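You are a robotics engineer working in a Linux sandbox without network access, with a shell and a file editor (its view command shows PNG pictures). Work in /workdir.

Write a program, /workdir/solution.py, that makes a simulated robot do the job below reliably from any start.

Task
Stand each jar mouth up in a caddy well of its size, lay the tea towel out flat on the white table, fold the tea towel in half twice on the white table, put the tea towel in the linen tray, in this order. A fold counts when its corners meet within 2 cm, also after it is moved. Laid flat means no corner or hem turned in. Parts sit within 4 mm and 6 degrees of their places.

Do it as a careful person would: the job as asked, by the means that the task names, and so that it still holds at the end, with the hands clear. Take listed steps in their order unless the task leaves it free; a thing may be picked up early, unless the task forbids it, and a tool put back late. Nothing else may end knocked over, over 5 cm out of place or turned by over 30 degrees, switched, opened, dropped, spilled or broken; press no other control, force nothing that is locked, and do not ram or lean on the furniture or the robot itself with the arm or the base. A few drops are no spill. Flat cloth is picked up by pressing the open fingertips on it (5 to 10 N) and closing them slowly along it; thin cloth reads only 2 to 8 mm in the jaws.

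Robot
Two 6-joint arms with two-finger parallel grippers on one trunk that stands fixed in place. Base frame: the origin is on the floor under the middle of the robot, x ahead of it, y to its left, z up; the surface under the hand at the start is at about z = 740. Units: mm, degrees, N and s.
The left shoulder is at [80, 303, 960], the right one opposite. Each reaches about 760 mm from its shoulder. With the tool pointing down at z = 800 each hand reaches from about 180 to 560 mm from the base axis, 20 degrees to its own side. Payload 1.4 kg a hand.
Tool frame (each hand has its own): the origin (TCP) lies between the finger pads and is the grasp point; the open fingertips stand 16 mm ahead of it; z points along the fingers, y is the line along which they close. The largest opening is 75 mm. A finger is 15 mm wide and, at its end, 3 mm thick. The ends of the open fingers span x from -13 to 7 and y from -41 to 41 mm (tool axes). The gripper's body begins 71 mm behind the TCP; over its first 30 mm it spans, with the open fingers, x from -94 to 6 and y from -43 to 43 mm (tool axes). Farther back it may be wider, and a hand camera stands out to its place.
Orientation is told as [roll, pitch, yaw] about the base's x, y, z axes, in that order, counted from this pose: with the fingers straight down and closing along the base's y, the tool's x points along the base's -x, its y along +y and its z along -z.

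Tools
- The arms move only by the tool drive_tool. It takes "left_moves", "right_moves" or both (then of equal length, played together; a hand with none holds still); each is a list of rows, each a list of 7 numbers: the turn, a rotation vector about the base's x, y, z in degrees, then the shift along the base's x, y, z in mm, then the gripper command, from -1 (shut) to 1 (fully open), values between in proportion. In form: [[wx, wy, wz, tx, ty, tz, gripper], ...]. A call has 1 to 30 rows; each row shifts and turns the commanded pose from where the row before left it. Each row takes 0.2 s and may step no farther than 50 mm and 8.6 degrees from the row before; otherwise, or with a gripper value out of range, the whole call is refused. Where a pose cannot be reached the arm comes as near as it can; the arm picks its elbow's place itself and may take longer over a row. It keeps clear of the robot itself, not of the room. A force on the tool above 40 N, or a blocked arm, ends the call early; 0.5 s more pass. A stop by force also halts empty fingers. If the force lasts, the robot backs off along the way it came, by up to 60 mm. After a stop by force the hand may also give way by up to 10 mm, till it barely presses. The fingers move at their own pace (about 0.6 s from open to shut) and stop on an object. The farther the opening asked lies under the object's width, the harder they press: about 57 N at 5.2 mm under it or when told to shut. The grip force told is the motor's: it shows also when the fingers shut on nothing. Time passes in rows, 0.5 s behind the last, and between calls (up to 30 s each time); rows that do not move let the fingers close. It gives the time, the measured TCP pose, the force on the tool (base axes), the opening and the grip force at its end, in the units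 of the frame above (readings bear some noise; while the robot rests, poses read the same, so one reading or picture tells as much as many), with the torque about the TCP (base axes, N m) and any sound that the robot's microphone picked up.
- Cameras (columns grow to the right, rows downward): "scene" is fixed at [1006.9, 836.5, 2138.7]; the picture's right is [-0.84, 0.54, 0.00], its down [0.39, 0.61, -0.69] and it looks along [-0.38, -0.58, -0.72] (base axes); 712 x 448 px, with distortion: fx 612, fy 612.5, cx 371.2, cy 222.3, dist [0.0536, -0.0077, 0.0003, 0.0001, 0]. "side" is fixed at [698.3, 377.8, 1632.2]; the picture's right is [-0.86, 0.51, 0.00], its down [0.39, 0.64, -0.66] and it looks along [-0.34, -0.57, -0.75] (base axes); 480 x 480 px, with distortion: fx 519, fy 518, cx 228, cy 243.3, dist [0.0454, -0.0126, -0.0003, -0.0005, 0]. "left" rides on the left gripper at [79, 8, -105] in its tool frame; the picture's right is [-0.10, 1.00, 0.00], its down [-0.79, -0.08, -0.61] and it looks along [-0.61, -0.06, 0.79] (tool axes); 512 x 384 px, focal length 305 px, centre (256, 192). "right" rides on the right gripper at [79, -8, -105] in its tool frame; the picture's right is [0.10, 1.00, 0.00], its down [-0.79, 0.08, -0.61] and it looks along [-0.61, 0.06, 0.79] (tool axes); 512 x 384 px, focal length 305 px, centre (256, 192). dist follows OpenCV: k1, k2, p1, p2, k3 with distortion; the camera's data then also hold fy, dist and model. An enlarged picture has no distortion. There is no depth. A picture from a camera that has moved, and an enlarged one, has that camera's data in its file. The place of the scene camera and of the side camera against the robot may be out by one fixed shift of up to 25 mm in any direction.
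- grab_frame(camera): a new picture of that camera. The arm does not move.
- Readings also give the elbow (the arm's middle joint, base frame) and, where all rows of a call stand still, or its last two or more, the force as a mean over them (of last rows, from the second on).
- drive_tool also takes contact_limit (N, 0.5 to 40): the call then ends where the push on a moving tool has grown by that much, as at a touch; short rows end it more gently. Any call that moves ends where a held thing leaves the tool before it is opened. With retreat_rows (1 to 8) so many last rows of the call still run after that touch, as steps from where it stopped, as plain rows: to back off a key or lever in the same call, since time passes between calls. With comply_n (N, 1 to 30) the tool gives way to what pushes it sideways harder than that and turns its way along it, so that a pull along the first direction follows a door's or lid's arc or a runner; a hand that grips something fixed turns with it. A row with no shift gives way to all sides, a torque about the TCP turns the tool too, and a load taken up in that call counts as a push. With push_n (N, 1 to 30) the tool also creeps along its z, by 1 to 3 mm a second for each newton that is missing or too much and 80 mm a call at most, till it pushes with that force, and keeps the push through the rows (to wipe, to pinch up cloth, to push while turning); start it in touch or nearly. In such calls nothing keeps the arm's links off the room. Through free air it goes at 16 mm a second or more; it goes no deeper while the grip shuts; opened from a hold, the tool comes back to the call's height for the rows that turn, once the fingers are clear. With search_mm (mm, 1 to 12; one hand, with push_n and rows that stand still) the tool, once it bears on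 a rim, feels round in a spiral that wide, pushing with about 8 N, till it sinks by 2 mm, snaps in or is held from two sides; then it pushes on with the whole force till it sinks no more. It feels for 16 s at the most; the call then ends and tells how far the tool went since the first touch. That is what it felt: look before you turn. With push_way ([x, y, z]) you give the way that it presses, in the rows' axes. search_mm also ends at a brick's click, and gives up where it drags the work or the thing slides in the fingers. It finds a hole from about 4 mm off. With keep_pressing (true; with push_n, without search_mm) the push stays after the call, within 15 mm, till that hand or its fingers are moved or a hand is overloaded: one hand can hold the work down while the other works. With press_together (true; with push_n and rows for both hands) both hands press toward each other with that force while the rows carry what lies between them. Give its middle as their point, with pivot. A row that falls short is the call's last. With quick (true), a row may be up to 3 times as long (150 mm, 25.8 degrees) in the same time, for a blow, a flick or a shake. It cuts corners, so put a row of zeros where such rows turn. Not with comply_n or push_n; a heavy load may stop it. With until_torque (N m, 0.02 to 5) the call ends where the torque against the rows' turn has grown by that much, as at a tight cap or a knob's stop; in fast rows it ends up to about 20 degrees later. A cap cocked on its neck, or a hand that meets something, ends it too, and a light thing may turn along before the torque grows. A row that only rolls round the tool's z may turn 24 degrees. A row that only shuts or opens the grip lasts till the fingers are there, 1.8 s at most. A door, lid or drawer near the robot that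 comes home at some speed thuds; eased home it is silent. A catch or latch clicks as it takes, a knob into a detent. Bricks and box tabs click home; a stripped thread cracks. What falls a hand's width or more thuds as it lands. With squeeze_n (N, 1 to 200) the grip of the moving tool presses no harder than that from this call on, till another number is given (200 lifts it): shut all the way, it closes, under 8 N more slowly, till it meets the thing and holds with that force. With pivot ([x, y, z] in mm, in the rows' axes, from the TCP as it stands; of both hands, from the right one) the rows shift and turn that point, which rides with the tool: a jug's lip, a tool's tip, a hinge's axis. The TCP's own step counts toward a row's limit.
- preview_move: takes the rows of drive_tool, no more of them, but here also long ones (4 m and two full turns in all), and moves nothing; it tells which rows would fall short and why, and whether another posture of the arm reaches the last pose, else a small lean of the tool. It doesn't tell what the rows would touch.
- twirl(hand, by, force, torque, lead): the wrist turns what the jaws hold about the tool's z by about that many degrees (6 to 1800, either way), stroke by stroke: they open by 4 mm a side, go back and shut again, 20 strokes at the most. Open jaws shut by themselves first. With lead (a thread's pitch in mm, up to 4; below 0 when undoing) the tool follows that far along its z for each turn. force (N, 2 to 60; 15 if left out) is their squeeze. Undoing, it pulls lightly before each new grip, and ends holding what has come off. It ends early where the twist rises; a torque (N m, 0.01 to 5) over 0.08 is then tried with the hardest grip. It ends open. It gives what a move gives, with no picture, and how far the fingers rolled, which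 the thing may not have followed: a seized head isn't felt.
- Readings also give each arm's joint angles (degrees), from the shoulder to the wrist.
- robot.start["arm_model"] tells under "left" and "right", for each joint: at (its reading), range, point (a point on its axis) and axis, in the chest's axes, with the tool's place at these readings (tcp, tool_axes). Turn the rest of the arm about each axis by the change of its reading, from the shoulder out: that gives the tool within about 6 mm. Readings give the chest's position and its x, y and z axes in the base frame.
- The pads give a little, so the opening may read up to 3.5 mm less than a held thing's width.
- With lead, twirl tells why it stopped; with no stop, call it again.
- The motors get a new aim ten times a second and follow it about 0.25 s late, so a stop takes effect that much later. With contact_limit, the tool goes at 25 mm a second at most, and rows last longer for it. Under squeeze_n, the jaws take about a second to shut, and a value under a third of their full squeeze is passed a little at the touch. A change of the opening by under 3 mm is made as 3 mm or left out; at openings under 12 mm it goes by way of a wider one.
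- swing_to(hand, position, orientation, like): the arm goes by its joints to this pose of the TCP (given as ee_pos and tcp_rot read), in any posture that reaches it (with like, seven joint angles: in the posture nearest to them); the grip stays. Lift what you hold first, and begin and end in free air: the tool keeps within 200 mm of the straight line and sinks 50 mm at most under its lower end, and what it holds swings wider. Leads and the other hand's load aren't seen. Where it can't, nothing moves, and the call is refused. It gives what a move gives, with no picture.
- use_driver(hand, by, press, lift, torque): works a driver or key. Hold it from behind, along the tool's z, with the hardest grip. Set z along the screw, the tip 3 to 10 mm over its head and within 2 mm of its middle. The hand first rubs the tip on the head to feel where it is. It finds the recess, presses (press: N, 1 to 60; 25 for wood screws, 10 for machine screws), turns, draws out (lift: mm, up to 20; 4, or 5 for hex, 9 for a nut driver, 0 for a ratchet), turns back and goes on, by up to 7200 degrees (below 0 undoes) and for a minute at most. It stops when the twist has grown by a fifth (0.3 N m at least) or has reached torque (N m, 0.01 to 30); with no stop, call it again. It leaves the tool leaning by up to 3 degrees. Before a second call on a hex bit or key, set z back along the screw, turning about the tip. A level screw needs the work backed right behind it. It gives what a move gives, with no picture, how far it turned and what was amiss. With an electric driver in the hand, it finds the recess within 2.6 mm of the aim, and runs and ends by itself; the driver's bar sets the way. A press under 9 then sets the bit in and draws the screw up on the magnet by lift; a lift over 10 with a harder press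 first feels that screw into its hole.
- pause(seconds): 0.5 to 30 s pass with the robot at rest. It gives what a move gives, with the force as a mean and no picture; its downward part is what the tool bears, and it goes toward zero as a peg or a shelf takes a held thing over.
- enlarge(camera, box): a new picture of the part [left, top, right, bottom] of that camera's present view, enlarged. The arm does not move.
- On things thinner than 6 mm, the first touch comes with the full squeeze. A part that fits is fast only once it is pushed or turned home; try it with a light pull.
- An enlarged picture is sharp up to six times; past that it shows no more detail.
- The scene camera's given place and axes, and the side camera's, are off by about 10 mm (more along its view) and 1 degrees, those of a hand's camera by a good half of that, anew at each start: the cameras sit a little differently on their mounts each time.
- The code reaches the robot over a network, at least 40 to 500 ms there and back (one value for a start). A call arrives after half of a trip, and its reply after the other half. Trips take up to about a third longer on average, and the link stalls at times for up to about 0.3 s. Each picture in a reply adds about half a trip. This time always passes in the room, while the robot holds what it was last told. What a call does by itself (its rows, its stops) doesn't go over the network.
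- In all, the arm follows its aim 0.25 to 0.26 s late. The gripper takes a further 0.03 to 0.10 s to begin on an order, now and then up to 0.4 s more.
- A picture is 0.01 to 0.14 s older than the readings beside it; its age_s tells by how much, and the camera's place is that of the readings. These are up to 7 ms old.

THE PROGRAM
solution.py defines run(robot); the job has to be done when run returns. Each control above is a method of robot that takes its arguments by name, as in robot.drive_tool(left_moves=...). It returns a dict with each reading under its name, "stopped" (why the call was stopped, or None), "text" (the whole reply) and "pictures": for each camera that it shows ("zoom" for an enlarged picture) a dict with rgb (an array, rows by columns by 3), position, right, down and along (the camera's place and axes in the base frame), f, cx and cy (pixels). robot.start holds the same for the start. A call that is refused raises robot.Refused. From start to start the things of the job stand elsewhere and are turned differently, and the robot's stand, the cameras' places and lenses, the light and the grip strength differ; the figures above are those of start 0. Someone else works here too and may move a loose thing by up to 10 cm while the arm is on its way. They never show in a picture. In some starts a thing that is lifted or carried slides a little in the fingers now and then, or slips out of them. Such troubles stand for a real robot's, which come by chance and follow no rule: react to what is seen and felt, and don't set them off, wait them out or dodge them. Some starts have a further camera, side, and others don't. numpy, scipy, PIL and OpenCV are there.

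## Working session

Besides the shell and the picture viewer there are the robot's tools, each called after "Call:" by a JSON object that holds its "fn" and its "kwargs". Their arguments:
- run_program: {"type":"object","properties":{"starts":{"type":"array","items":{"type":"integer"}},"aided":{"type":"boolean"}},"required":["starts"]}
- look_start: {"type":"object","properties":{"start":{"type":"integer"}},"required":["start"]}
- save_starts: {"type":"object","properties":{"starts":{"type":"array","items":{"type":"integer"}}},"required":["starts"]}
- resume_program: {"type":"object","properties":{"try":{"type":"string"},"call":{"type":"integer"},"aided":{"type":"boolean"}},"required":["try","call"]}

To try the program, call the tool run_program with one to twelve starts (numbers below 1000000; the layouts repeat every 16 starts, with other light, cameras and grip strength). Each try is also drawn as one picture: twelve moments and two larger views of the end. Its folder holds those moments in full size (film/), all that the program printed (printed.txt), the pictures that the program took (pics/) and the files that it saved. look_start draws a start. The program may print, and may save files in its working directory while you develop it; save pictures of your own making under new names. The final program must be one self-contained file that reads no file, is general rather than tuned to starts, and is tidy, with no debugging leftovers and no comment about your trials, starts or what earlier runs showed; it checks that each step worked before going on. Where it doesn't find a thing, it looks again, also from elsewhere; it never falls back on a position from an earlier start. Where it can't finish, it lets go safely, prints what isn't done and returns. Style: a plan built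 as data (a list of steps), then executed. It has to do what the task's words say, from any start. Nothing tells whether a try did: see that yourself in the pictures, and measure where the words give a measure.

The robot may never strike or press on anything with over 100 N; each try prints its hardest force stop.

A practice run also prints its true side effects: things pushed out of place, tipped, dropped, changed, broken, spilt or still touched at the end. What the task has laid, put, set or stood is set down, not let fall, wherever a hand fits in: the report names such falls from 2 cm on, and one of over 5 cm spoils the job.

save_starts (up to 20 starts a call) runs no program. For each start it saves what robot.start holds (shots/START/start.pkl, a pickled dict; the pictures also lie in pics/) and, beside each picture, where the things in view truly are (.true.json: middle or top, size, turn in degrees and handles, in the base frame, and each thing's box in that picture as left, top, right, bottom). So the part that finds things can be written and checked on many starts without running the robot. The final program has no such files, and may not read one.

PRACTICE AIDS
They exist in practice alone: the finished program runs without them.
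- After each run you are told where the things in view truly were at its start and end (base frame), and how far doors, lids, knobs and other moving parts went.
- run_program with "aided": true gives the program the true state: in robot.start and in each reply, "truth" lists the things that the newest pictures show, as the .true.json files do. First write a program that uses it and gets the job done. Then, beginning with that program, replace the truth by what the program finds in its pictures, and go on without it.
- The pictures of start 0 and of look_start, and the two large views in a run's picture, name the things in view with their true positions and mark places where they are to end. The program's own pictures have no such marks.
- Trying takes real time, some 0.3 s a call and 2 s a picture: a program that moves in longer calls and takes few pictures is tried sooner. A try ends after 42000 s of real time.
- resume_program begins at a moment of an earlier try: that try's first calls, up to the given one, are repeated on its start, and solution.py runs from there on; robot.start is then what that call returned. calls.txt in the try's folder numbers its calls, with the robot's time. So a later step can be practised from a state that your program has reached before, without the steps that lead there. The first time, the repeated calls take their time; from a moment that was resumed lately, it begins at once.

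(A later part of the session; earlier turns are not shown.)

View /workdir/runs/110_start140/film.png

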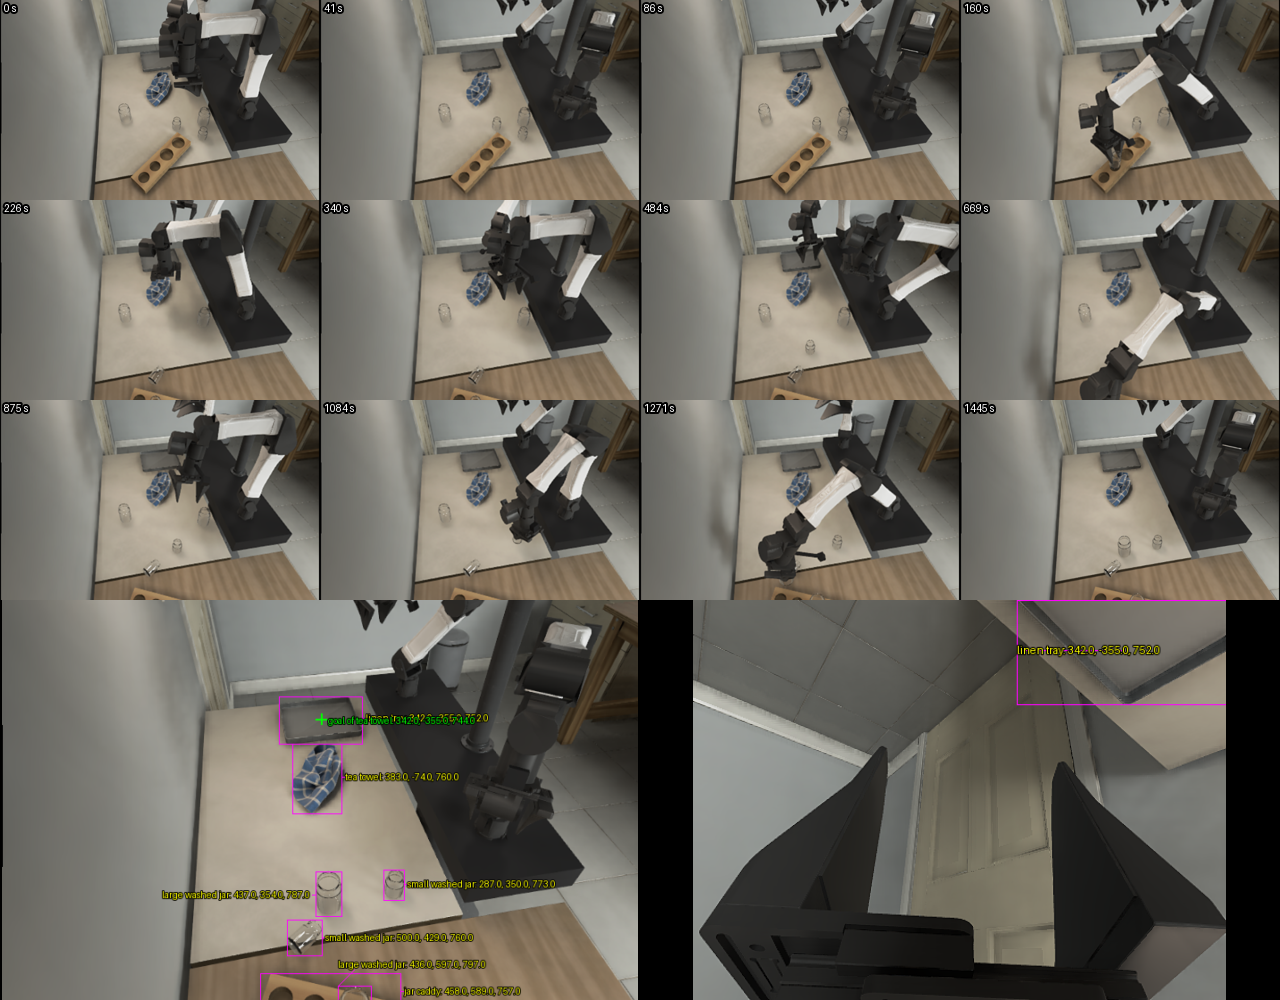

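```bash
cd /workdir; sed -n 68,88p runs/110_start140/calls.txt | cut -c1-260; ls runs/110_start140/ runs/110_start140/pics | head -70 | tr '\n' ' '; cat src/62*
```

```text
68 168.7 s drive_tool
69 169.0 s grab_frame
70 171.9 s drive_tool
71 173.6 s drive_tool
72 175.1 s drive_tool
73 177.7 s drive_tool
74 178.1 s grab_frame
75 182.0 s drive_tool
76 182.4 s grab_frame
77 184.6 s drive_tool
78 187.0 s drive_tool
79 187.4 s grab_frame
80 189.1 s drive_tool
81 189.6 s grab_frame
82 193.6 s drive_tool
83 200.4 s drive_tool
84 201.5 s drive_tool
85 203.0 s drive_tool
86 205.2 s drive_tool
87 208.8 s drive_tool
88 209.1 s grab_frame
runs/110_start140/: calls.txt film film.png log.pk out.txt pics printed.txt solution.py step0.pk  runs/110_start140/pics: 000_left.json 000_left.png 000_right.json 000_right.png 000_scene.json 000_scene.png 000_side.json 000_side.png 002_left.json 002_left.png 006_left.json 006_left.png 007_zoom.json 007_zoom.png 011_left.json 011_left.png 013_left.json 013_left.png 016_left.json 016_left.png 019_left.json 019_left.png 021_left.json 021_left.png 026_right.json 026_right.png 027_zoom.json 027_zoom.png 030_right.json 030_right.png 031_zoom.json 031_zoom.png 034_right.json 034_right.png 035_zoom.json 035_zoom.png 037_right.json 037_right.png 038_zoom.json 038_zoom.png 041_right.json 041_right.png 043_right.json 043_right.png 046_zoom.json 046_zoom.png 047_zoom.json 047_zoom.png 048_zoom.json 048_zoom.png 049_zoom.json 049_zoom.png 050_scene.json 050_scene.png 051_side.json 051_side.png 054_left.json 054_left.png # --------------------------------------------------------------------------------- moving the jars

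CARRY_Z = CADDY_TOP + 14
ENTRY_TILT = 13 * DEG


def straight(arm, start, goal):
    """A joint path along which the tool goes straight from one posture to another."""
    (here, axes), (there, goal_axes) = arm.forward(start), arm.forward(goal)
    shares = np.linspace(0, 1, 14)[:, None]
    return arm.inverse(here + shares * (there - here), from_rotvec(shares * to_rotvec(goal_axes @ axes.T)) @ axes)


class JarMove:
    """Takes one jar from the table to its well."""

    def __init__(self, station, transfer):
        self.station, self.rig, self.room = station, station.rig, station.room
        self.plan, self.arm, self.jar, self.kind = transfer, transfer.arm, transfer.jar, transfer.jar.kind
        self.camera, self.well = station.cameras[self.arm.name], transfer.goal.well
        self.foot_in_tool = self.axes_in_tool = None

    @property
    def foot(self):
        position, tool = self.arm.pose
        return position + tool @ self.foot_in_tool

    @property
    def is_held(self):
        return abs(self.arm.width - 2 * self.kind.radius + 1.5) < 4

    @property
    def mouth(self):
        return at_height(well_foot(self.room.caddy, self.well), CADDY_TOP)

    def holding(self, foot, yaw, tilt=np.zeros(3)):
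        """Joint angles that bring the held jar's foot to a place, its top leaning along `tilt`."""
        tool = attitude(yaw, self.plan.lean)
        tool = tilted(tilt) @ tilted(-tilt_of(tool @ self.axes_in_tool[:, 2])) @ tool
        return self.arm.inverse(foot - tool @ self.foot_in_tool, tool)

    def gaps(self, joints, *ignore):
        """Distance from the arm to the room, and from the held jar to all but the caddy."""
        position, tool = self.arm.forward(joints)
        beads = self.foot_in_tool + np.outer([0.1, 0.5, 0.8], self.kind.height * self.axes_in_tool[:, 2])
        beads = position[..., None, :] + beads @ np.swapaxes(tool, -1, -2)
        return np.minimum(self.station.clearance(self.arm, joints, self.arm.width, (self.jar, *ignore)),
                          self.room.free_space(beads, (self.jar, self.room.caddy)).min(axis=-1) - self.kind.radius)

    def move(self, goal, speed=0.3, within=None, rest=1):
        self.rig.follow({self.arm: straight(self.arm, self.arm.joints, goal)}, speed, rest=rest)
        if within:
            self.rig.settle({self.arm: goal}, within, FINGERTIP if self.foot_in_tool is None else self.foot_in_tool)

    def sight_jar(self, foot, axes, spreads):
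        lowest = CADDY_TOP * (self.room.caddy.outside(foot) < 0)
        foot, axes, clarity = measure_jar(self.station.look(self.camera), self.kind, foot, axes, spreads, lowest)
        if clarity < 0.27:
            raise Trouble(f"a {self.kind.name} jar is not where it should be")
        return foot, axes

    def sight_in_hand(self, foot, axes, shift, turn):
        if not self.is_held:
            raise Trouble(f"the fingers do not hold the {self.kind.name} jar")
        foot, axes = self.sight_jar(foot, axes, [shift, 1, shift, 0.3 * DEG, turn, 0])
        position, tool = self.arm.pose
        return (foot - position) @ tool, tool.T @ axes

    def pick(self):
        arm, foot, axes = self.arm, self.jar.foot, tilted(self.jar.tilt) @ turn_about(2, self.plan.pick_yaw)
        sway = 0 if self.jar.is_upright else 2 * DEG

        def grip(rise):
            return jar_grip(arm, self.kind, foot + rise * UP, axes, self.plan.lean)

        self.station.park(self.rig.other(arm))
        arm.opening = jar_opening(self.kind, 10)
        self.station.travel(arm, grip(JAR_HOVER), rest=2)
        foot, axes = self.sight_jar(foot, axes, [*(5 - 2.5 * abs(axes[2])), sway, sway, 0])
        self.move(grip(48), within=3)
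        self.move(grip(0), within=2.5)
        foot, axes = self.sight_jar(foot, axes, [*(3 - abs(axes[2])), sway, 0, 0])
        self.rig.settle({arm: grip(0)}, 2)
        self.rig.set_jaws({arm: 2 * self.kind.radius - 14})
        foot += axes[:, 1] * ((arm.pose[0] - foot) @ axes[:, 1]) / 2
        self.foot_in_tool, self.axes_in_tool = self.sight_in_hand(foot, axes, 1.5, 0.3 * DEG)

    def check_grip(self):
        """Notes it if the jar has slid in the fingers; tells whether it has."""
        foot, axes = self.sight_in_hand(self.foot, self.arm.pose[1] @ self.axes_in_tool, 3, 4 * DEG)
        slid = norm(foot - self.foot_in_tool) > 2.5
        if slid:
            self.foot_in_tool, self.axes_in_tool = foot, axes
        return slid

    def carry(self, goal, yaw):
        """Takes the jar to above a place, round the other jars and over them only if it must."""
        arm, random = self.arm, self.station.random
        tilt = tilt_of(arm.pose[1] @ self.axes_in_tool[:, 2])
        present_yaw = arm.joints[0] + wrap(bearing(tilted(-tilt) @ arm.pose[1][:, 1]) - np.pi / 2 - arm.joints[0])
        direct = np.linspace([*self.foot[:2], present_yaw, *tilt], [*goal[:2], yaw, 0, 0, 0], 4)
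        scales = [1, 1, 0.004, 0.002 * norm(tilt), 0.002 * norm(tilt), 0]
        ways = [direct + np.pad(random.normal(0, spread, (2, 6)) * scales, ((1, 1), (0, 0)))
                for spread in np.linspace(0, 130, 200)]
        for rise, way in itertools.product((0, 45, 85), ways):
            way = resample(way, np.arange(4), np.linspace(0, 3, 46))
            feet = at_height(way, CARRY_Z + rise + self.kind.radius * np.sin(norm(way[:, 3:])))
            path = self.holding(feet, way[:, 2], way[:, 3:])
            gaps = np.minimum(self.gaps(path), self.room.from_towel(feet) - self.kind.radius + rise)
            needed = np.minimum(gaps[0] + 0.1 * norm(feet - feet[0]), gaps[-1] + 0.1 * norm(feet - feet[-1]))
            if (arm.slack(path) > -2 * DEG).all() and (gaps > np.minimum(needed - 2, 14)).all():
                self.move(path[0], within=4)
                self.rig.follow({arm: path}, speed=0.45, rest=2)
                return
        raise Trouble(f"there is no clear way for the {self.kind.name} jar")

    def lookout(self):
        """The place near its well at which the held jar lets the camera see most of the caddy."""
        feet = at_height(self.mouth, CARRY_Z) + square_steps(100, 20)
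        joints = self.holding(feet, np.full(len(feet), self.plan.place_yaw))
        eyes, axes = self.arm.camera(joints)
        points, normals, _ = self.room.caddy.edges
        shown = self.camera.clear_of_fingers(points, (eyes, axes)) & ~behind_jar(eyes, points, self.kind, feet)
        for jar in self.room.jars:
            shown &= ~behind_jar(eyes, points, jar.kind, jar.foot) | (jar is self.jar)
        evidence = np.linalg.eigvalsh(np.einsum("fp,pi,pj->fij", shown, normals[:, :2], normals[:, :2]))[:, 0]
        usable = (self.gaps(joints) > 15) & (self.arm.slack(joints) > 0)
        return feet[(np.minimum(evidence, 16) * usable - 0.05 * norm(feet - self.mouth)).argmax()]

    def find_well(self):
        """Where the mouth of the well lies for this arm; follows the caddy if it has moved."""
        room = self.room
        for _ in range(3):
            self.carry(self.lookout(), self.plan.place_yaw)
            self.check_grip()
            view, mouth = self.station.look(self.camera), self.mouth
            jars = [Jar(self.kind, self.foot) if jar is self.jar else jar for jar in room.jars]
            change, clarity = measure_caddy(view, room.caddy, jars, mouth, [7, 7, 2, 0.25 * DEG, 0.25 * DEG, 2 * DEG])
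            if clarity > 0.42:
                middle = mouth + change[:3] + turn_about(2, change[5]) @ (room.caddy.middle - mouth)
                room.move_caddy([*middle[:2], room.caddy.place[2] + change[5]])
                return mouth + change[:3]
            locate_caddy(self.station, [self.rig.other(self.arm)], [view])
            self.station.park(self.rig.other(self.arm))
        raise Trouble("the well is not in sight")

    def twist_to(self, start, goal, tilts, turns):
        """Slides the jar while twisting it to and fro, which undoes the friction at the well's rim."""
        shares = np.linspace(0, 1, 8 * turns + 1)[1:]
        yaws = self.plan.place_yaw + 5 * DEG * np.sin(2 * np.pi * turns * shares)
        feet, tilts = (first + np.outer(shares, last - first) for first, last in ((start, goal), tilts))
        self.rig.follow({self.arm: self.holding(feet, yaws, tilts)}, speed=0.45)

    def enter(self, mouth):
        """Dips the low edge of the tilted jar into the well, slides it to the wall and rights it."""
        ways, yaw = heading(self.plan.place_yaw + np.arange(8) * np.pi / 4), self.plan.place_yaw
        joints = np.array([self.holding(mouth + step * ways - 6 * UP, np.full(8, yaw), ENTRY_TILT * ways)
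                           for step in (-7, 3)])
        merit = np.minimum(self.gaps(joints, self.room.caddy), 12 + 4 * self.arm.slack(joints) / DEG).min(axis=0).clip(max=12)
        way = ways[(merit + 3 * abs(ways @ heading(yaw + np.pi / 2)) + self.station.random.random(8)).argmax()]
        tilt, upright = ENTRY_TILT * way, np.zeros(3)
        self.move(self.holding(mouth - 5.5 * way + 13 * UP, yaw, tilt), 0.5, within=2.5)
        dipped, at_wall, sunk = (mouth + step * way - depth * UP for step, depth in ((-3, 6), (7, 9), (3, 15)))
        self.move(self.holding(dipped, yaw, tilt), speed=0.15)
        self.twist_to(dipped, at_wall, (tilt, tilt), 1)
        if self.foot[2] > mouth[2] - 6:
            self.twist_to(at_wall, at_wall + 6 * way - 2 * UP, (tilt, tilt), 1)
        self.twist_to(at_wall, sunk, (tilt, upright), 2)
        if -9.5 < self.foot[2] - mouth[2] < -3.5:
            self.twist_to(sunk + 5 * np.cross(way, UP), sunk - 9 * way - 5 * np.cross(way, UP), (upright, upright), 2)
        self.check_grip()
        return self.foot[2] < mouth[2] - 9.5

    def seat(self, mouth):
        """Lowers the jar to the floor of the well that it has entered; tells whether it got there."""
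        floor = mouth[2] - CADDY_TOP + WELL_FLOOR
        for depth in (3, 8):
            self.twist_to(self.foot, at_height((self.foot + mouth) / 2, floor - depth), np.zeros((2, 3)), 1)
            if self.foot[2] < floor + 4:
                return True
        return False

    def release(self):
        """Lets go of the jar, lifts the hand and returns where the jar is seen to stand upright."""
        arm, foot = self.arm, self.foot
        self.rig.follow({arm: [arm.joints]})
        self.foot_in_tool, self.jar.tilt = None, np.zeros(3)
        self.rig.set_jaws({arm: jar_opening(self.kind, 9)})
        position, tool = arm.pose
        self.move(arm.inverse(position + JAR_HOVER * UP, tool), rest=2)
        return self.sight_jar(foot, np.eye(3), [3, 3, 3, 0, 0, 0])[0]

    def set_down(self, foot, yaw):
        self.carry(foot, yaw)
        self.move(self.holding(at_height(foot, TABLE_Z + 6), yaw), within=3)
        self.move(self.holding(at_height(foot, TABLE_Z - 5), yaw), speed=0.15, rest=2)
        self.jar.foot = at_height(self.foot, TABLE_Z)
        self.release()

    def refuge(self):
        """The nearest free spot of the table on which the held jar can be stood."""
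        spots = table_points(self.room.table, 30)
        joints = self.holding(spots, np.full(len(spots), self.plan.place_yaw))
        margin = np.min([self.gaps(joints), 20 + 5 * self.arm.slack(joints) / DEG,
                         self.room.open_table(spots) - 30, self.room.from_towel(spots) - 30], axis=0)
        return spots[(np.minimum(margin, 25) - 0.02 * norm(spots - self.foot)).argmax()]

    def insert(self):
        for _ in range(5):
            mouth = self.find_well()
            self.carry(mouth, self.plan.place_yaw)
            if self.enter(mouth) and self.seat(mouth):
                self.jar.foot = well_foot(self.room.caddy, self.well)
                if abs(self.release()[2] - mouth[2] + CADDY_TOP - WELL_FLOOR) > 10:
                    raise Trouble(f"the {self.kind.name} jar does not stand on its well's floor")
                self.jar.well = self.well
                return
            self.twist_to(self.foot, at_height(self.foot, CARRY_Z), np.zeros((2, 3)), 1)
        raise Trouble(f"the {self.kind.name} jar does not go into its well")

    def run(self):
        self.pick()
        try:
            if self.well is None:
                self.set_down(self.plan.goal.foot, self.plan.place_yaw)
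            else:
                self.insert()
        except Trouble:
            if self.foot_in_tool is not None and self.is_held:
                self.set_down(self.refuge(), self.plan.place_yaw)
            elif self.foot_in_tool is not None:
                self.jar.foot = at_height(self.foot, TABLE_Z)
            raise


def stand_jars(station):
    """Puts the jars into their wells one by one, and looks for them anew after any trouble."""
    room, troubles = station.room, []
    for _ in range(16):
        if not room.free_wells:
            return
        try:
            JarMove(station, JarPlanner(station).next_transfer()).run()
        except Trouble as trouble:
            troubles.append(trouble)
            if len(troubles) == 7:
                break
            station.let_go()
            look_for_jars(station)
    raise Trouble(f"not all jars are in their wells: {troubles[-1] if troubles else 'they are out of reach'}")
```

```bash
cd /workdir; for s in 129 130 133 134 135 136 137 143; do echo == $s; sed -n '/STEP put the tea/,/STEP \(DONE\|FAILED\)/p' runs/110_start$s/out.txt | grep -E "HAUL|done|ledges|will_do|STEP F|TROUBLE" | sed 's/^\[\([0-9]*\) [^]]*\]/\1/; s/, /,/g' | cut -c1-150; done
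```

```text
== 129
648 HAUL Slide WIDE_TOUCH c2.0 gap999 turn-87 l [494  60]>[403  34]
657 done [[489,139,4],[471,125,3],[488,118,12],[481,124,18]] [23,10,22,20,23,18]  ('local',[[8,3,-5],[-11,5,-6],[0,-8,3],[3,-1,9]])
667 HAUL Towing SCOOP c3.6 gap999 turn-9 r [415  -3]>[ 440 -391]
681 done [[533,-242,31],[517,-243,22],[531,-268,14],[524,-260,25]] [18,15,21,29,31,18]  ('local',[[-11,7,8],[-10,-9,-1],[15,4,-9],[7,-3,2]])
694 ledges 24@16 -0@12 n1 at [ 530. -244.] top [23.  4.] true c2[24,1] c1[-1,13] c3[16,8] c0[-1,-3]
694 will_do (np.True_,'its corne',6,7)
== 130
477 HAUL Slide WIDE_TOUCH c5.4 gap999 turn-117 l [497 -31]>[352  26]
486 done [[244,2,1],[248,4,4],[268,3,6],[256,1,6]] [5,12,13,20,25,9]  ('local',[[-8,6,-3],[-3,5,0],[9,-8,2],[1,-2,2]])
496 HAUL Slide WIDE_TOUCH c0.9 gap999 turn-61 l [373  14]>[392  47]
504 done [[308,149,1],[312,147,4],[322,129,6],[313,137,6]] [5,11,14,20,24,10]  ('local',[[0,8,-3],[3,5,0],[-1,-11,2],[-1,-2,2]])
514 HAUL Towing SCOOP c2.7 gap999 turn18 r [373   5]>[ 397 -404]
530 done [[291,-254,5],[293,-257,14],[305,-283,9],[297,-282,9]] [10,8,29,30,33,26]  ('local',[[-15,-5,-4],[-12,-3,5],[15,8,0],[13,0,0]])
544 ledges 19@12 -0@12 n0 at [ 292. -263.] top [20. -1.] true c0[-9,0] c2[22,12] c3[19,4] c1[-6,2]
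544 HAUL Nudge NUDGE c6.0 gap999 turn0 r [ 304 -291]>[ 304 -291]
553 send TROUBLE something slipped from the fingers
554 done [[290,-254,5],[294,-256,11],[303,-282,9],[300,-280,9]] [7,4,28,27,31,25]  ('local',[[2,12,-4],[7,8,2],[-4,-11,0],[-5,-9,0]])
563 ledges 12@12 -0@12 n1 at [ 288. -263.] top [13.  0.] true c0[-9,3] c2[19,15] c3[17,12] c1[-7,7]
563 HAUL Nudge NUDGE c6.9 gap999 turn0 r [ 300 -288]>[ 300 -288]
575 done [[290,-252,6],[293,-253,11],[303,-278,9],[300,-274,9]] [6,4,24,27,29,22]  ('local',[[2,11,-3],[6,8,2],[-4,-11,0],[-3,-8,0]])
584 ledges 10@12 1@12 n1 at [ 292. -262.] top [9. 2.] true c0[-10,-2] c2[15,11] c3[12,9] c1[-9,1]
584 HAUL Nudge NUDGE c7.1 gap999 turn0 r [ 304 -284]>[ 304 -284]
592 done [[290,-251,5],[293,-252,11],[302,-274,9],[302,-271,10]] [7,3,24,24,26,21]  ('local',[[0,10,-4],[5,8,2],[-4,-10,0],[-1,-8,1]])
603 ledges 7@12 3@12 n2 at [ 289. -258.] top [7. 5.] true c0[-7,1] c2[15,15] c3[12,14] c1[-6,4]
603 will_do (np.True_,'its corne',-9,5)
== 133
550 HAUL Slide WIDE_TOUCH c2.0 gap999 turn-97 l [461 -13]>[380  50]
559 done [[462,148,3],[463,138,1],[462,133,14],[457,129,11]] [10,6,21,14,19,14]  ('local',[[5,6,-4],[-2,0,-6],[2,-3,7],[-4,-3,4]])
569 HAUL Towing SCOOP c3.5 gap999 turn-18 r [407   1]>[ 381 -521]
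586 done [[484,-381,7],[482,-390,5],[477,-389,15],[475,-391,13]] [9,3,14,11,13,11]  ('local',[[-7,4,-3],[2,3,-5],[1,-2,5],[3,-4,3]])
600 ledges 4@12 -0@12 n1 at [ 475. -381.] top [6. 3.] true c1[10,-6] c0[1,-8] c3[10,1] c2[8,-2]
600 will_do (np.True_,'its corne',-11,5)
== 134
466 HAUL Slide WIDE_TOUCH c5.8 gap999 turn-117 l [492 -38]>[373 -14]
475 done [[272,-47,1],[262,-48,6],[278,-34,7],[302,-4,13]] [11,39,54,22,16,61]  ('local',[[-15,-4,-6],[-19,1,-1],[0,0,0],[34,3,6]])
485 HAUL Slide WIDE_TOUCH c0.9 gap999 turn-46 r [397 -33]>[373 -14]
493 done [[282,49,1],[274,56,7],[295,55,7],[333,60,13]] [12,39,54,21,16,59]  ('local',[[-15,5,-6],[-12,13,0],[-1,0,0],[28,-18,6]])
504 HAUL Towing SCOOP c4.1 gap999 turn3 r [388 -70]>[ 412 -457]
519 done [[308,-321,5],[301,-312,10],[322,-312,13],[355,-312,17]] [12,33,50,21,19,54]  ('local',[[6,-14,-6],[-3,-20,-1],[-3,1,2],[0,34,6]])
536 ledges 56@40 37@12 n0 at [ 302. -317.] top [40. 41.] true c0[4,6] c1[-5,0] c2[-4,21] c3[-2,54]
536 HAUL Nudge NUDGE c0.2 gap999 turn0 r [ 384 -358]>[ 384 -358]
547 done [[307,-324,5],[300,-315,10],[321,-315,11],[351,-315,14]] [12,30,46,21,18,51]  ('local',[[-14,4,-5],[-10,12,0],[3,1,1],[22,-17,4]])
556 ledges 49@28 35@12 n1 at [ 305. -319.] top [37. 39.] true c0[5,2] c1[-3,-5] c2[-5,16] c3[-5,46]
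556 HAUL Nudge NUDGE c0.2 gap999 turn0 r [ 370 -357]>[ 370 -357]
564 done [[305,-328,5],[299,-320,10],[320,-319,10],[350,-319,13]] [11,30,46,21,18,51]  ('local',[[-14,4,-4],[-10,12,0],[3,1,0],[22,-16,4]])
573 ledges 48@32 34@12 n1 at [ 302. -327.] top [36. 40.] true c0[1,3] c1[-7,-3] c2[-8,18] c3[-7,48]
573 HAUL Nudge NUDGE c0.2 gap999 turn0 r [ 375 -362]>[ 375 -362]
583 done [[304,-332,5],[298,-323,10],[319,-322,10],[349,-322,13]] [12,30,47,21,19,51]  ('local',[[-15,3,-4],[-10,12,0],[3,1,0],[22,-16,4]])
592 ledges 48@36 35@12 n1 at [ 301. -328.] top [36. 41.] true c0[4,3] c1[-5,-3] c2[-6,18] c3[-5,48]
592 will_do (np.False_,'its corne',30,4)
592 align TROUBLE the corners of the folded tea towel do not meet
592 STEP FAILED the corners of the folded tea towel do not meet
813 HAUL Slide WIDE_TOUCH c2.5 gap999 turn-72 l [503  16]>[373 -14]
821 done [[484,80,12],[487,78,1],[475,29,22],[461,48,4]] [12,30,41,54,53,40]  ('local',[[18,9,2],[12,5,-9],[-11,-16,12],[-19,3,-6]])
831 HAUL Towing SCOOP c5.2 gap999 turn-3 r [396 -66]>[ 412 -465]
845 done [[517,-312,14],[520,-314,5],[508,-352,21],[490,-336,9]] [10,27,37,44,42,38]  ('local',[[-16,9,2],[-14,12,-7],[24,-2,9],[7,-19,-3]])
858 ledges 39@12 6@12 n1 at [ 521. -316.] top [39.  9.] true c1[-2,0] c3[17,32] c0[-5,3] c2[35,16]
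858 HAUL Nudge NUDGE c4.0 gap999 turn0 r [ 502 -352]>[ 502 -352]
868 done [[518,-314,13],[522,-317,5],[507,-337,15],[490,-336,9]] [9,18,36,26,26,36]  ('local',[[14,2,2],[9,-2,-6],[-5,-5,4],[-18,5,-2]])
877 ledges 22@16 11@12 n1 at [ 520. -314.] top [23. 10.] true c1[3,-2] c3[19,31] c0[-1,1] c2[22,14]
877 HAUL Nudge NUDGE c3.1 gap999 turn0 r [ 494 -344]>[ 494 -344]
885 done [[517,-314,14],[521,-319,5],[504,-330,21],[489,-336,9]] [11,20,36,26,22,36]  ('local',[[13,1,2],[7,-4,-7],[0,-1,9],[-19,4,-3]])
896 ledges 54@40 17@16 n1 at [ 514. -320.] top [50. 14.] true c1[-1,-7] c3[14,26] c0[-6,-4] c2[9,11]
896 will_do (np.False_,'its corne',36,24)
896 align TROUBLE the corners of the folded tea towel do not meet
896 STEP FAILED the corners of the folded tea towel do not meet
== 135
466 HAUL Slide WIDE_TOUCH c5.5 gap999 turn-117 l [498 -25]>[373 -15]
475 done [[276,24,9],[284,31,18],[262,30,1],[272,33,13]] [13,16,11,28,17,13]  ('local',[[-2,-5,-1],[11,-5,8],[-12,7,-9],[3,3,3]])
485 HAUL Towing SCOOP c2.9 gap999 turn-11 r [394 -51]>[ 399 -459]
500 done [[315,-326,14],[320,-330,21],[304,-303,5],[312,-306,17]] [9,15,20,35,27,25]  ('local',[[10,2,0],[14,7,7],[-13,-8,-9],[-10,0,3]])
513 ledges 24@12 9@12 n1 at [ 304. -307.] top [21. 14.] true c2[-4,0] c0[16,14] c3[-3,8] c1[20,19]
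513 HAUL Nudge NUDGE c4.6 gap999 turn0 r [ 326 -336]>[ 326 -336]
521 done [[317,-321,17],[323,-320,21],[305,-303,5],[313,-306,17]] [7,15,15,29,24,18]  ('local',[[-2,-6,2],[4,-9,6],[-6,11,-10],[4,5,2]])
530 ledges 19@40 11@12 n1 at [ 301. -309.] top [13. 16.] true c2[-7,3] c0[10,17] c3[-5,12] c1[9,23]
530 HAUL Nudge NUDGE c3.7 gap999 turn0 r [ 353 -338]>[ 353 -338]
538 done [[318,-318,15],[324,-314,19],[304,-302,5],[311,-304,17]] [8,14,15,27,23,16]  ('local',[[-2,-7,1],[5,-8,5],[-7,10,-9],[3,5,3]])
547 ledges 10@12 11@12 n1 at [ 304. -307.] top [ 7. 16.] true c2[-5,-1] c0[9,14] c3[-4,6] c1[5,20]
547 HAUL Nudge NUDGE c0.7 gap999 turn0 r [ 329 -329]>[ 329 -329]
557 done [[315,-320,17],[316,-317,24],[301,-301,5],[307,-302,15]] [8,12,19,29,26,19]  ('local',[[-2,-9,2],[5,-7,9],[-6,10,-10],[3,6,0]])
566 ledges 12@12 5@12 n1 at [ 304. -310.] top [11.  5.] true c2[-9,-4] c3[-9,2] c0[8,11] c1[5,12]
566 HAUL Nudge NUDGE c3.2 gap999 turn0 r [ 319 -335]>[ 319 -335]
576 done [[312,-315,16],[318,-312,21],[300,-299,5],[307,-299,15]] [8,12,17,27,22,17]  ('local',[[-3,-6,2],[6,-8,7],[-6,9,-9],[3,5,1]])
585 ledges 10@12 9@12 n1 at [ 297. -304.] top [ 6. 13.] true c2[-6,3] c3[-7,9] c0[9,16] c1[5,21]
585 will_do (np.True_,'its corne',-8,4)
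== 136
772 HAUL Slide WIDE_TOUCH c2.0 gap999 turn-76 l [489  31]>[371 -19]
781 done [[473,80,7],[468,77,4],[471,62,5],[456,69,5]] [7,17,21,15,18,15]  ('local',[[9,1,2],[3,2,-1],[-4,-8,0],[-8,5,0]])
791 HAUL Towing SCOOP c2.9 gap999 turn-9 r [396 -47]>[ 401 -458]
807 done [[494,-316,12],[492,-319,9],[491,-352,8],[475,-329,10]] [5,28,24,33,37,20]  ('local',[[-13,7,2],[-10,4,-1],[23,1,-2],[0,-13,0]])
820 ledges 35@12 -0@12 n2 at [ 487. -311.] top [35.  3.] true c2[41,-1] c1[8,-4] c3[18,13] c0[6,-7]
820 HAUL Nudge NUDGE c0.7 gap999 turn0 r [ 473 -343]>[ 473 -343]
830 done [[491,-313,12],[489,-318,9],[489,-337,8],[463,-325,9]] [7,29,31,19,25,27]  ('local',[[12,1,2],[6,0,0],[-5,-12,-2],[-13,11,0]])
839 ledges 25@12 1@12 n2 at [ 485. -310.] top [25.  3.] true c2[27,-2] c1[8,-3] c3[13,24] c0[3,-6]
839 HAUL Nudge NUDGE c1.1 gap999 turn0 r [ 472 -339]>[ 472 -339]
847 done [[492,-311,12],[493,-316,9],[489,-328,9],[462,-317,8]] [6,29,31,13,18,31]  ('local',[[10,-1,2],[6,-4,0],[-3,-8,0],[-13,13,-2]])
861 ledges 19@16 2@12 n1 at [ 501. -313.] top [17.  3.] true c3[1,38] c1[2,7] c2[14,13] c0[-3,8]
861 HAUL Nudge NUDGE c0.9 gap999 turn0 r [ 482 -341]>[ 482 -341]
872 done [[497,-315,13],[496,-320,10],[484,-324,9],[469,-317,8]] [6,16,28,13,17,26]  ('local',[[10,-4,3],[5,-6,0],[-5,-1,-1],[-10,11,-2]])
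881 ledges 8@12 11@12 n1 at [ 492. -309.] top [ 6. 11.] true c3[6,23] c2[14,10] c1[11,-2] c0[6,-5]
881 HAUL Nudge NUDGE c0.3 gap999 turn0 r [ 470 -329]>[ 470 -329]
890 done [[500,-314,12],[499,-320,9],[488,-329,9],[475,-315,8]] [7,18,25,14,19,24]  ('local',[[10,-3,2],[4,-5,0],[-7,-4,0],[-7,11,-2]])
899 ledges 15@12 6@12 n1 at [ 490. -312.] top [13.  6.] true c3[2,15] c1[9,-8] c2[17,3] c0[3,-10]
899 will_do (np.True_,'its corne',-3,24)
== 137
618 HAUL Slide WIDE_TOUCH c1.4 gap999 turn-62 l [466  38]>[322  79]
626 done [[432,120,26],[428,124,23],[455,131,1],[436,139,2]] [6,22,31,36,36,27]  ('local',[[0,-1,13],[-3,3,10],[5,-9,-12],[-1,8,-11]])
636 HAUL Towing SCOOP c5.9 gap999 turn14 r [325  28]>[ 327 -423]
652 done [[414,-300,23],[412,-298,22],[441,-279,5],[415,-268,6]] [3,28,36,38,39,34]  ('local',[[14,-6,9],[12,-8,8],[-8,20,-9],[-18,-6,-8]])
665 ledges 30@12 17@12 n1 at [ 437. -282.] top [22. 18.] true c2[-3,-4] c3[-11,23] c1[19,23] c0[21,21]
665 HAUL Nudge NUDGE c3.8 gap999 turn0 r [ 404 -299]>[ 404 -299]
674 send TROUBLE something slipped from the fingers
675 done [[413,-294,30],[414,-295,28],[437,-276,5],[413,-264,6]] [3,26,38,38,40,38]  ('local',[[-3,-3,13],[-4,-5,11],[7,-6,-12],[0,14,-11]])
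686 ledges 21@12 21@12 n4 at [ 438. -275.] top [16. 20.] true c2[1,1] c3[-8,26] c1[22,22] c0[22,24]
686 HAUL Nudge NUDGE c3.9 gap999 turn0 r [ 411 -301]>[ 411 -301]
697 send TROUBLE something slipped from the fingers
698 done [[418,-290,31],[419,-292,27],[448,-275,6],[424,-262,8]] [5,27,37,40,42,36]  ('local',[[-4,0,13],[-7,-2,9],[8,-9,-12],[3,12,-10]])
709 ledges 59@12 5@12 n8 at [ 449. -271.] top [58. 13.] true c2[4,0] c3[-7,25] c1[24,28] c0[22,29]
709 will_do (np.False_,'its corne',41,6)
709 align TROUBLE the corners of the folded tea towel do not meet
709 STEP FAILED the corners of the folded tea towel do not meet
== 143
579 HAUL Slide WIDE_TOUCH c9.7 gap999 turn-115 l [502 -32]>[ 249 -117]
588 done [[172,-64,5],[183,-73,6],[166,-54,1],[164,-74,7]] [14,21,13,26,12,19]  ('local',[[2,1,0],[4,-11,1],[2,10,-4],[-7,0,2]])
598 HAUL Towing SCOOP c4.4 gap999 turn-17 r [ 291 -151]>[ 293 -511]
614 done [[198,-380,10],[212,-385,13],[200,-362,7],[193,-381,10]] [15,20,5,27,18,20]  ('local',[[3,-3,0],[8,11,3],[-15,-1,-3],[4,-8,0]])
627 ledges 16@12 2@12 n1 at [ 199. -362.] top [16. -4.] true c2[0,1] c0[18,-1] c3[19,-6] c1[23,13]
627 will_do (np.True_,'its corne',-2,6)
```

```bash
cd /workdir; cat dev/t108.py; cat > /tmp/m.py <<'E'
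import cv2,numpy as np,glob
f=[g for n in (69,74,76,79,81,88) for g in glob.glob('/workdir/runs/110_start140/pics/%03d_*.png'%n)]
T=[cv2.resize(cv2.imread(g),(420,315)) for g in f]; print(f)
T+=[0*T[0]]*(6-len(T)); cv2.imwrite('/workdir/view/b.png',np.vstack([np.hstack(T[:3]),np.hstack(T[3:])]))
E
python3 /tmp/m.py; python3 dev/t108.py 110
```

```text
# montage of close-ups of quartered corners
import re,glob,sys,cv2,numpy as np
tiles=[]
for run in sys.argv[1:]:
  for d in sorted(glob.glob(f'/workdir/runs/{run}_*')):
    im=cv2.imread(d+'/corners.png') if glob.glob(d+'/corners.png') else None; k=0; on=False; first=False
    for l in open(d+'/out.txt'):
        b=l.split('] ',1)[-1]
        if 'HAUL Doubling' in l: on=True; first=True
        if 'STEP FAILED' in l: on=False
        if (b.startswith('ledges') or b.startswith('single_layer')) and 'TROUBLE' not in b:
            if on and first and b.startswith('ledges'):
                t=cv2.resize(im[k//10*151:k//10*151+151,k%10*151:k%10*151+151],None,fx=1.7,fy=1.7,interpolation=cv2.INTER_CUBIC); cv2.putText(t,d.split('start')[1],(2,45),0,.6,(0,0,0),2); tiles.append(t); first=False
                print(d.split('start')[1],b.strip()[7:])
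            k+=1
tiles+= [0*tiles[0]]*(-len(tiles)%6)
cv2.imwrite('/workdir/view/a.png',np.vstack([np.hstack(tiles[i:i+6]) for i in range(0,len(tiles),6)]))
['/workdir/runs/110_start140/pics/079_left.png']
129 51@12 1@12 n1 at [450. 166.] top [55.  0.] true c2[64, 2] c0[10, 0] c1[17, 21] c3[47, 12]
130 35@12 1@12 n1 at [ 459. -148.] top [39. -0.] true c0[1, -2] c3[55, 7] c2[32, 9] c1[5, 2]
132 60@32 16@28 n13 at [451. 148.] top [69.  8.] true c3[15, -4] c1[43, 19] c2[0, 12]
133 50@12 -0@12 n2 at [407.  97.] top [52.  2.] true c1[10, 1] c0[1, 0] c2[49, 2] c3[45, 8]
134 25@12 -0@12 n1 at [ 462. -160.] top [25. -3.] true c0[6, 8] c1[-1, 0] c2[23, 9] c3[31, 40]
134 7@12 8@20 n1 at [473. 146.] top [6. 5.] true c1[2, -5] c3[29, 25] c0[-1, -1] c2[50, 10]
135 59@12 22@40 n6 at [ 451. -153.] top [62. 20.] true c2[9, 4] c0[35, 16] c3[8, 10]
136 7@12 -0@12 n1 at [ 432. -118.] top [ 8. -4.] true c0[10, -8] c3[31, 33]
136 61@20 -0@12 n1 at [457. 151.] top [62. -0.] true c2[60, 3] c1[0, 4] c3[23, 16] c0[-1, -1]
137 48@16 19@12 n2 at [473. 151.] top [44. 20.] true c2[1, -5] c3[-6, 25] c0[45, 23] c1[33, 27]
138 19@16 18@40 n4 at [ 461. -119.] top [25. -3.] true c3[-1, 5] c0[31, 19] c1[13, 53]
142 43@12 8@12 n1 at [ 455. -150.] top [44.  8.] true c2[7, 2] c3[12, 1] c0[40, 12] c1[49, 12]
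143 22@12 17@20 n2 at [ 441. -135.] top [23.  8.] true c0[24, 11] c1[29, 16] c2[-1, 1] c3[22, -2]
```

View /workdir/view/b.png

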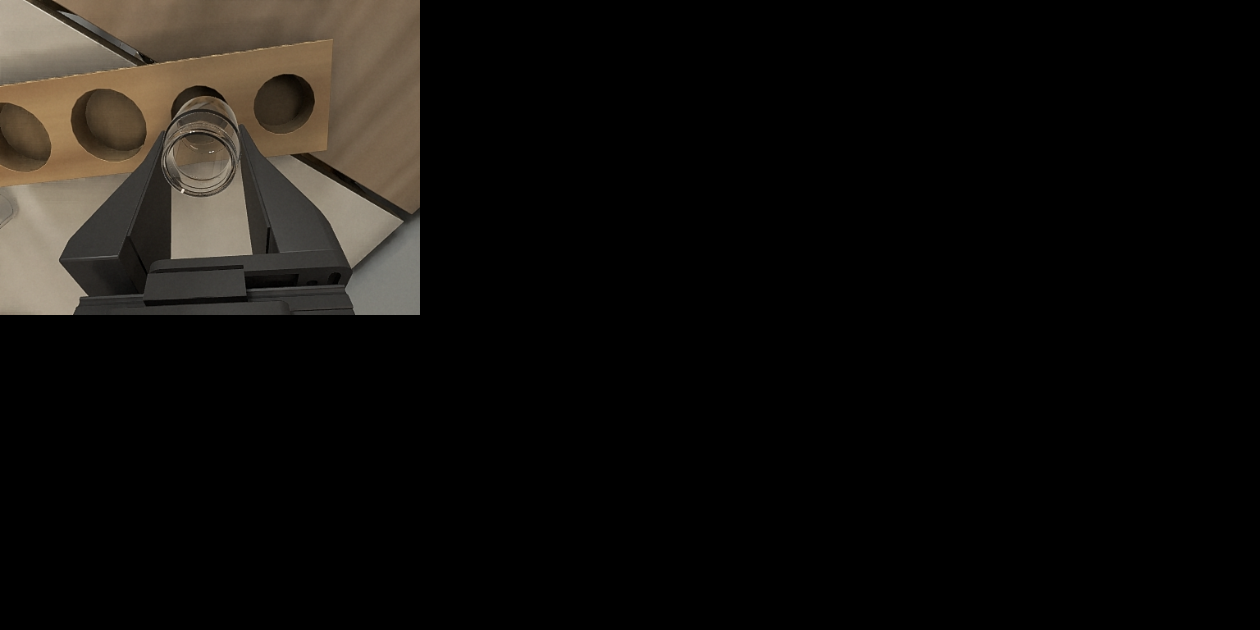

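```bash
cd /workdir; cat > /tmp/m.py <<'E'
import cv2,numpy as np,glob,pickle
f=[g for n in range(73,94) for g in glob.glob('/workdir/runs/110_start140/pics/%03d_*.png'%n)][:6]
T=[cv2.resize(cv2.imread(g),(420,315)) for g in f]; print(f)
T+=[0*T[0]]*(6-len(T)); cv2.imwrite('/workdir/view/b.png',np.vstack([np.hstack(T[:3]),np.hstack(T[3:])]))
L=[]
with open('/workdir/runs/110_start140/log.pk','rb') as h:
    try:
        while 1: L.append(pickle.load(h))
    except EOFError: pass
if len(L)==1: L=L[0]
print(type(L),len(L)); print(str(L[80])[:900])
E
python3 /tmp/m.py; grep -n "class Spy" -A28 dev/kit*.py dev/*.py | head -50 | cut -c1-220
```

```text
['/workdir/runs/110_start140/pics/078_left.png', '/workdir/runs/110_start140/pics/079_left.png', '/workdir/runs/110_start140/pics/089_left.png']
<class 'list'> 649
('drive_tool', {'left_moves': [[0.0, 0.0, 0.0, 0.0, 0.0, 0.0, -0.2533333333333333], [0.0, 0.0, 0.0, 0.0, 0.0, 0.0, -0.2533333333333333]]}, {'stopped': None, 'text': "time: 189.1\nleft_ee_pos: [350.4, 230.6, 788.4]\nleft_tcp_rot: [-2.4, -22.3, -46.9]\nleft_ft_force: [1.1, 0.5, 6.3]\nleft_mean force: [0.56, 0.99, 4.77]\nleft_torque: [0.01, 0.19, -0.07]\nleft_width: 40.9\nleft_grip_force: 54.9\nleft_joint angles: [9.8, 15.6, 0.0, 135.2, 12.4, 74.8, -35.3]\nleft_elbow: [150.0, 284.0, 1213.9]\nright_ee_pos: [153.6, -425.9, 1038.8]\nright_tcp_rot: [2.8, -23.6, -58.2]\nright_ft_force: [0.1, 0.4, 0.3]\nright_mean force: [0.29, 0.23, 0.04]\nright_torque: [-0.03, 0.0, 0.01]\nright_width: 75.1\nright_grip_force: 0.0\nright_joint angles: [-56.0, -34.9, 0.0, 115.4, 75.9, 88.1, 2.1]\nright_elbow: [-12.9, -191.0, 1176.9]\nleft joints allow a turn about the tool's z of: [80.0, -160.0]\nchest position: [
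dev/harness.py:3:class Spy:
dev/harness.py-4-    def __init__(s,robot):
dev/harness.py-5-        s.robot=robot; s.start=robot.start; s.Refused=robot.Refused; s.t0=time.time(); s.n=0; s.time=0; s.truth=robot.start.get('truth'); s.known={t['name']:t for t in s.truth or []}
dev/harness.py-6-        s.f=open('log.pk','wb'); s.note('start',{},robot.start)
dev/harness.py-7-    def note(s,name,k,r):
dev/harness.py-8-        r=dict(r); r['pictures']={c:dict(p,rgb=cv2.imencode('.png',p['rgb'],[cv2.IMWRITE_PNG_COMPRESSION,1])[1]) for c,p in r.get('pictures',{}).items()}
dev/harness.py-9-        pickle.dump((name,k,r),s.f); s.f.flush()
dev/harness.py-10-    def __getattr__(s,name):
dev/harness.py-11-        def call(**k):
dev/harness.py-12-            r=getattr(s.robot,name)(**k); s.n+=1; s.time=r.get('time',s.time); s.truth=r.get('truth') or s.truth; s.last=r; s.known.update({t['name']:t for t in s.truth or []})
dev/harness.py-13-            s.note(name,k,r); return r
dev/harness.py-14-        return call
dev/harness.py-15-    def thing(s,n): return [t for t in s.truth or [] if n in t['name']]
dev/harness.py-16-def say(*a):
dev/harness.py-17-    print('[%d %.0fs r%.0f c%.0f]'%(SPY.n,SPY.time,time.time()-SPY.t0,time.process_time()),*a,flush=True)
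dev/harness.py-18-def startno(): return int(os.getcwd().split('start')[-1].split('_')[0])
dev/harness.py-19-def trace(name,show=lambda r,*a,**k:r,owner=None):
dev/harness.py-20-    f=getattr(owner,name) if owner else globals()[name]
dev/harness.py-21-    def g(*a,**k):
dev/harness.py-22-        try: r=f(*a,**k)
dev/harness.py-23-        except Trouble as e: say(name,'TROUBLE',e); raise
dev/harness.py-24-        t=show(r,*a,**k)
dev/harness.py-25-        if t is not ...: say(name,t)
dev/harness.py-26-        return r
dev/harness.py-27-    if owner: setattr(owner,name,g)
dev/harness.py-28-    else: globals()[name]=g
dev/harness.py-29-real_run=globals().get('run')
dev/harness.py-30-def run(robot):
dev/harness.py-31-    global SPY
```

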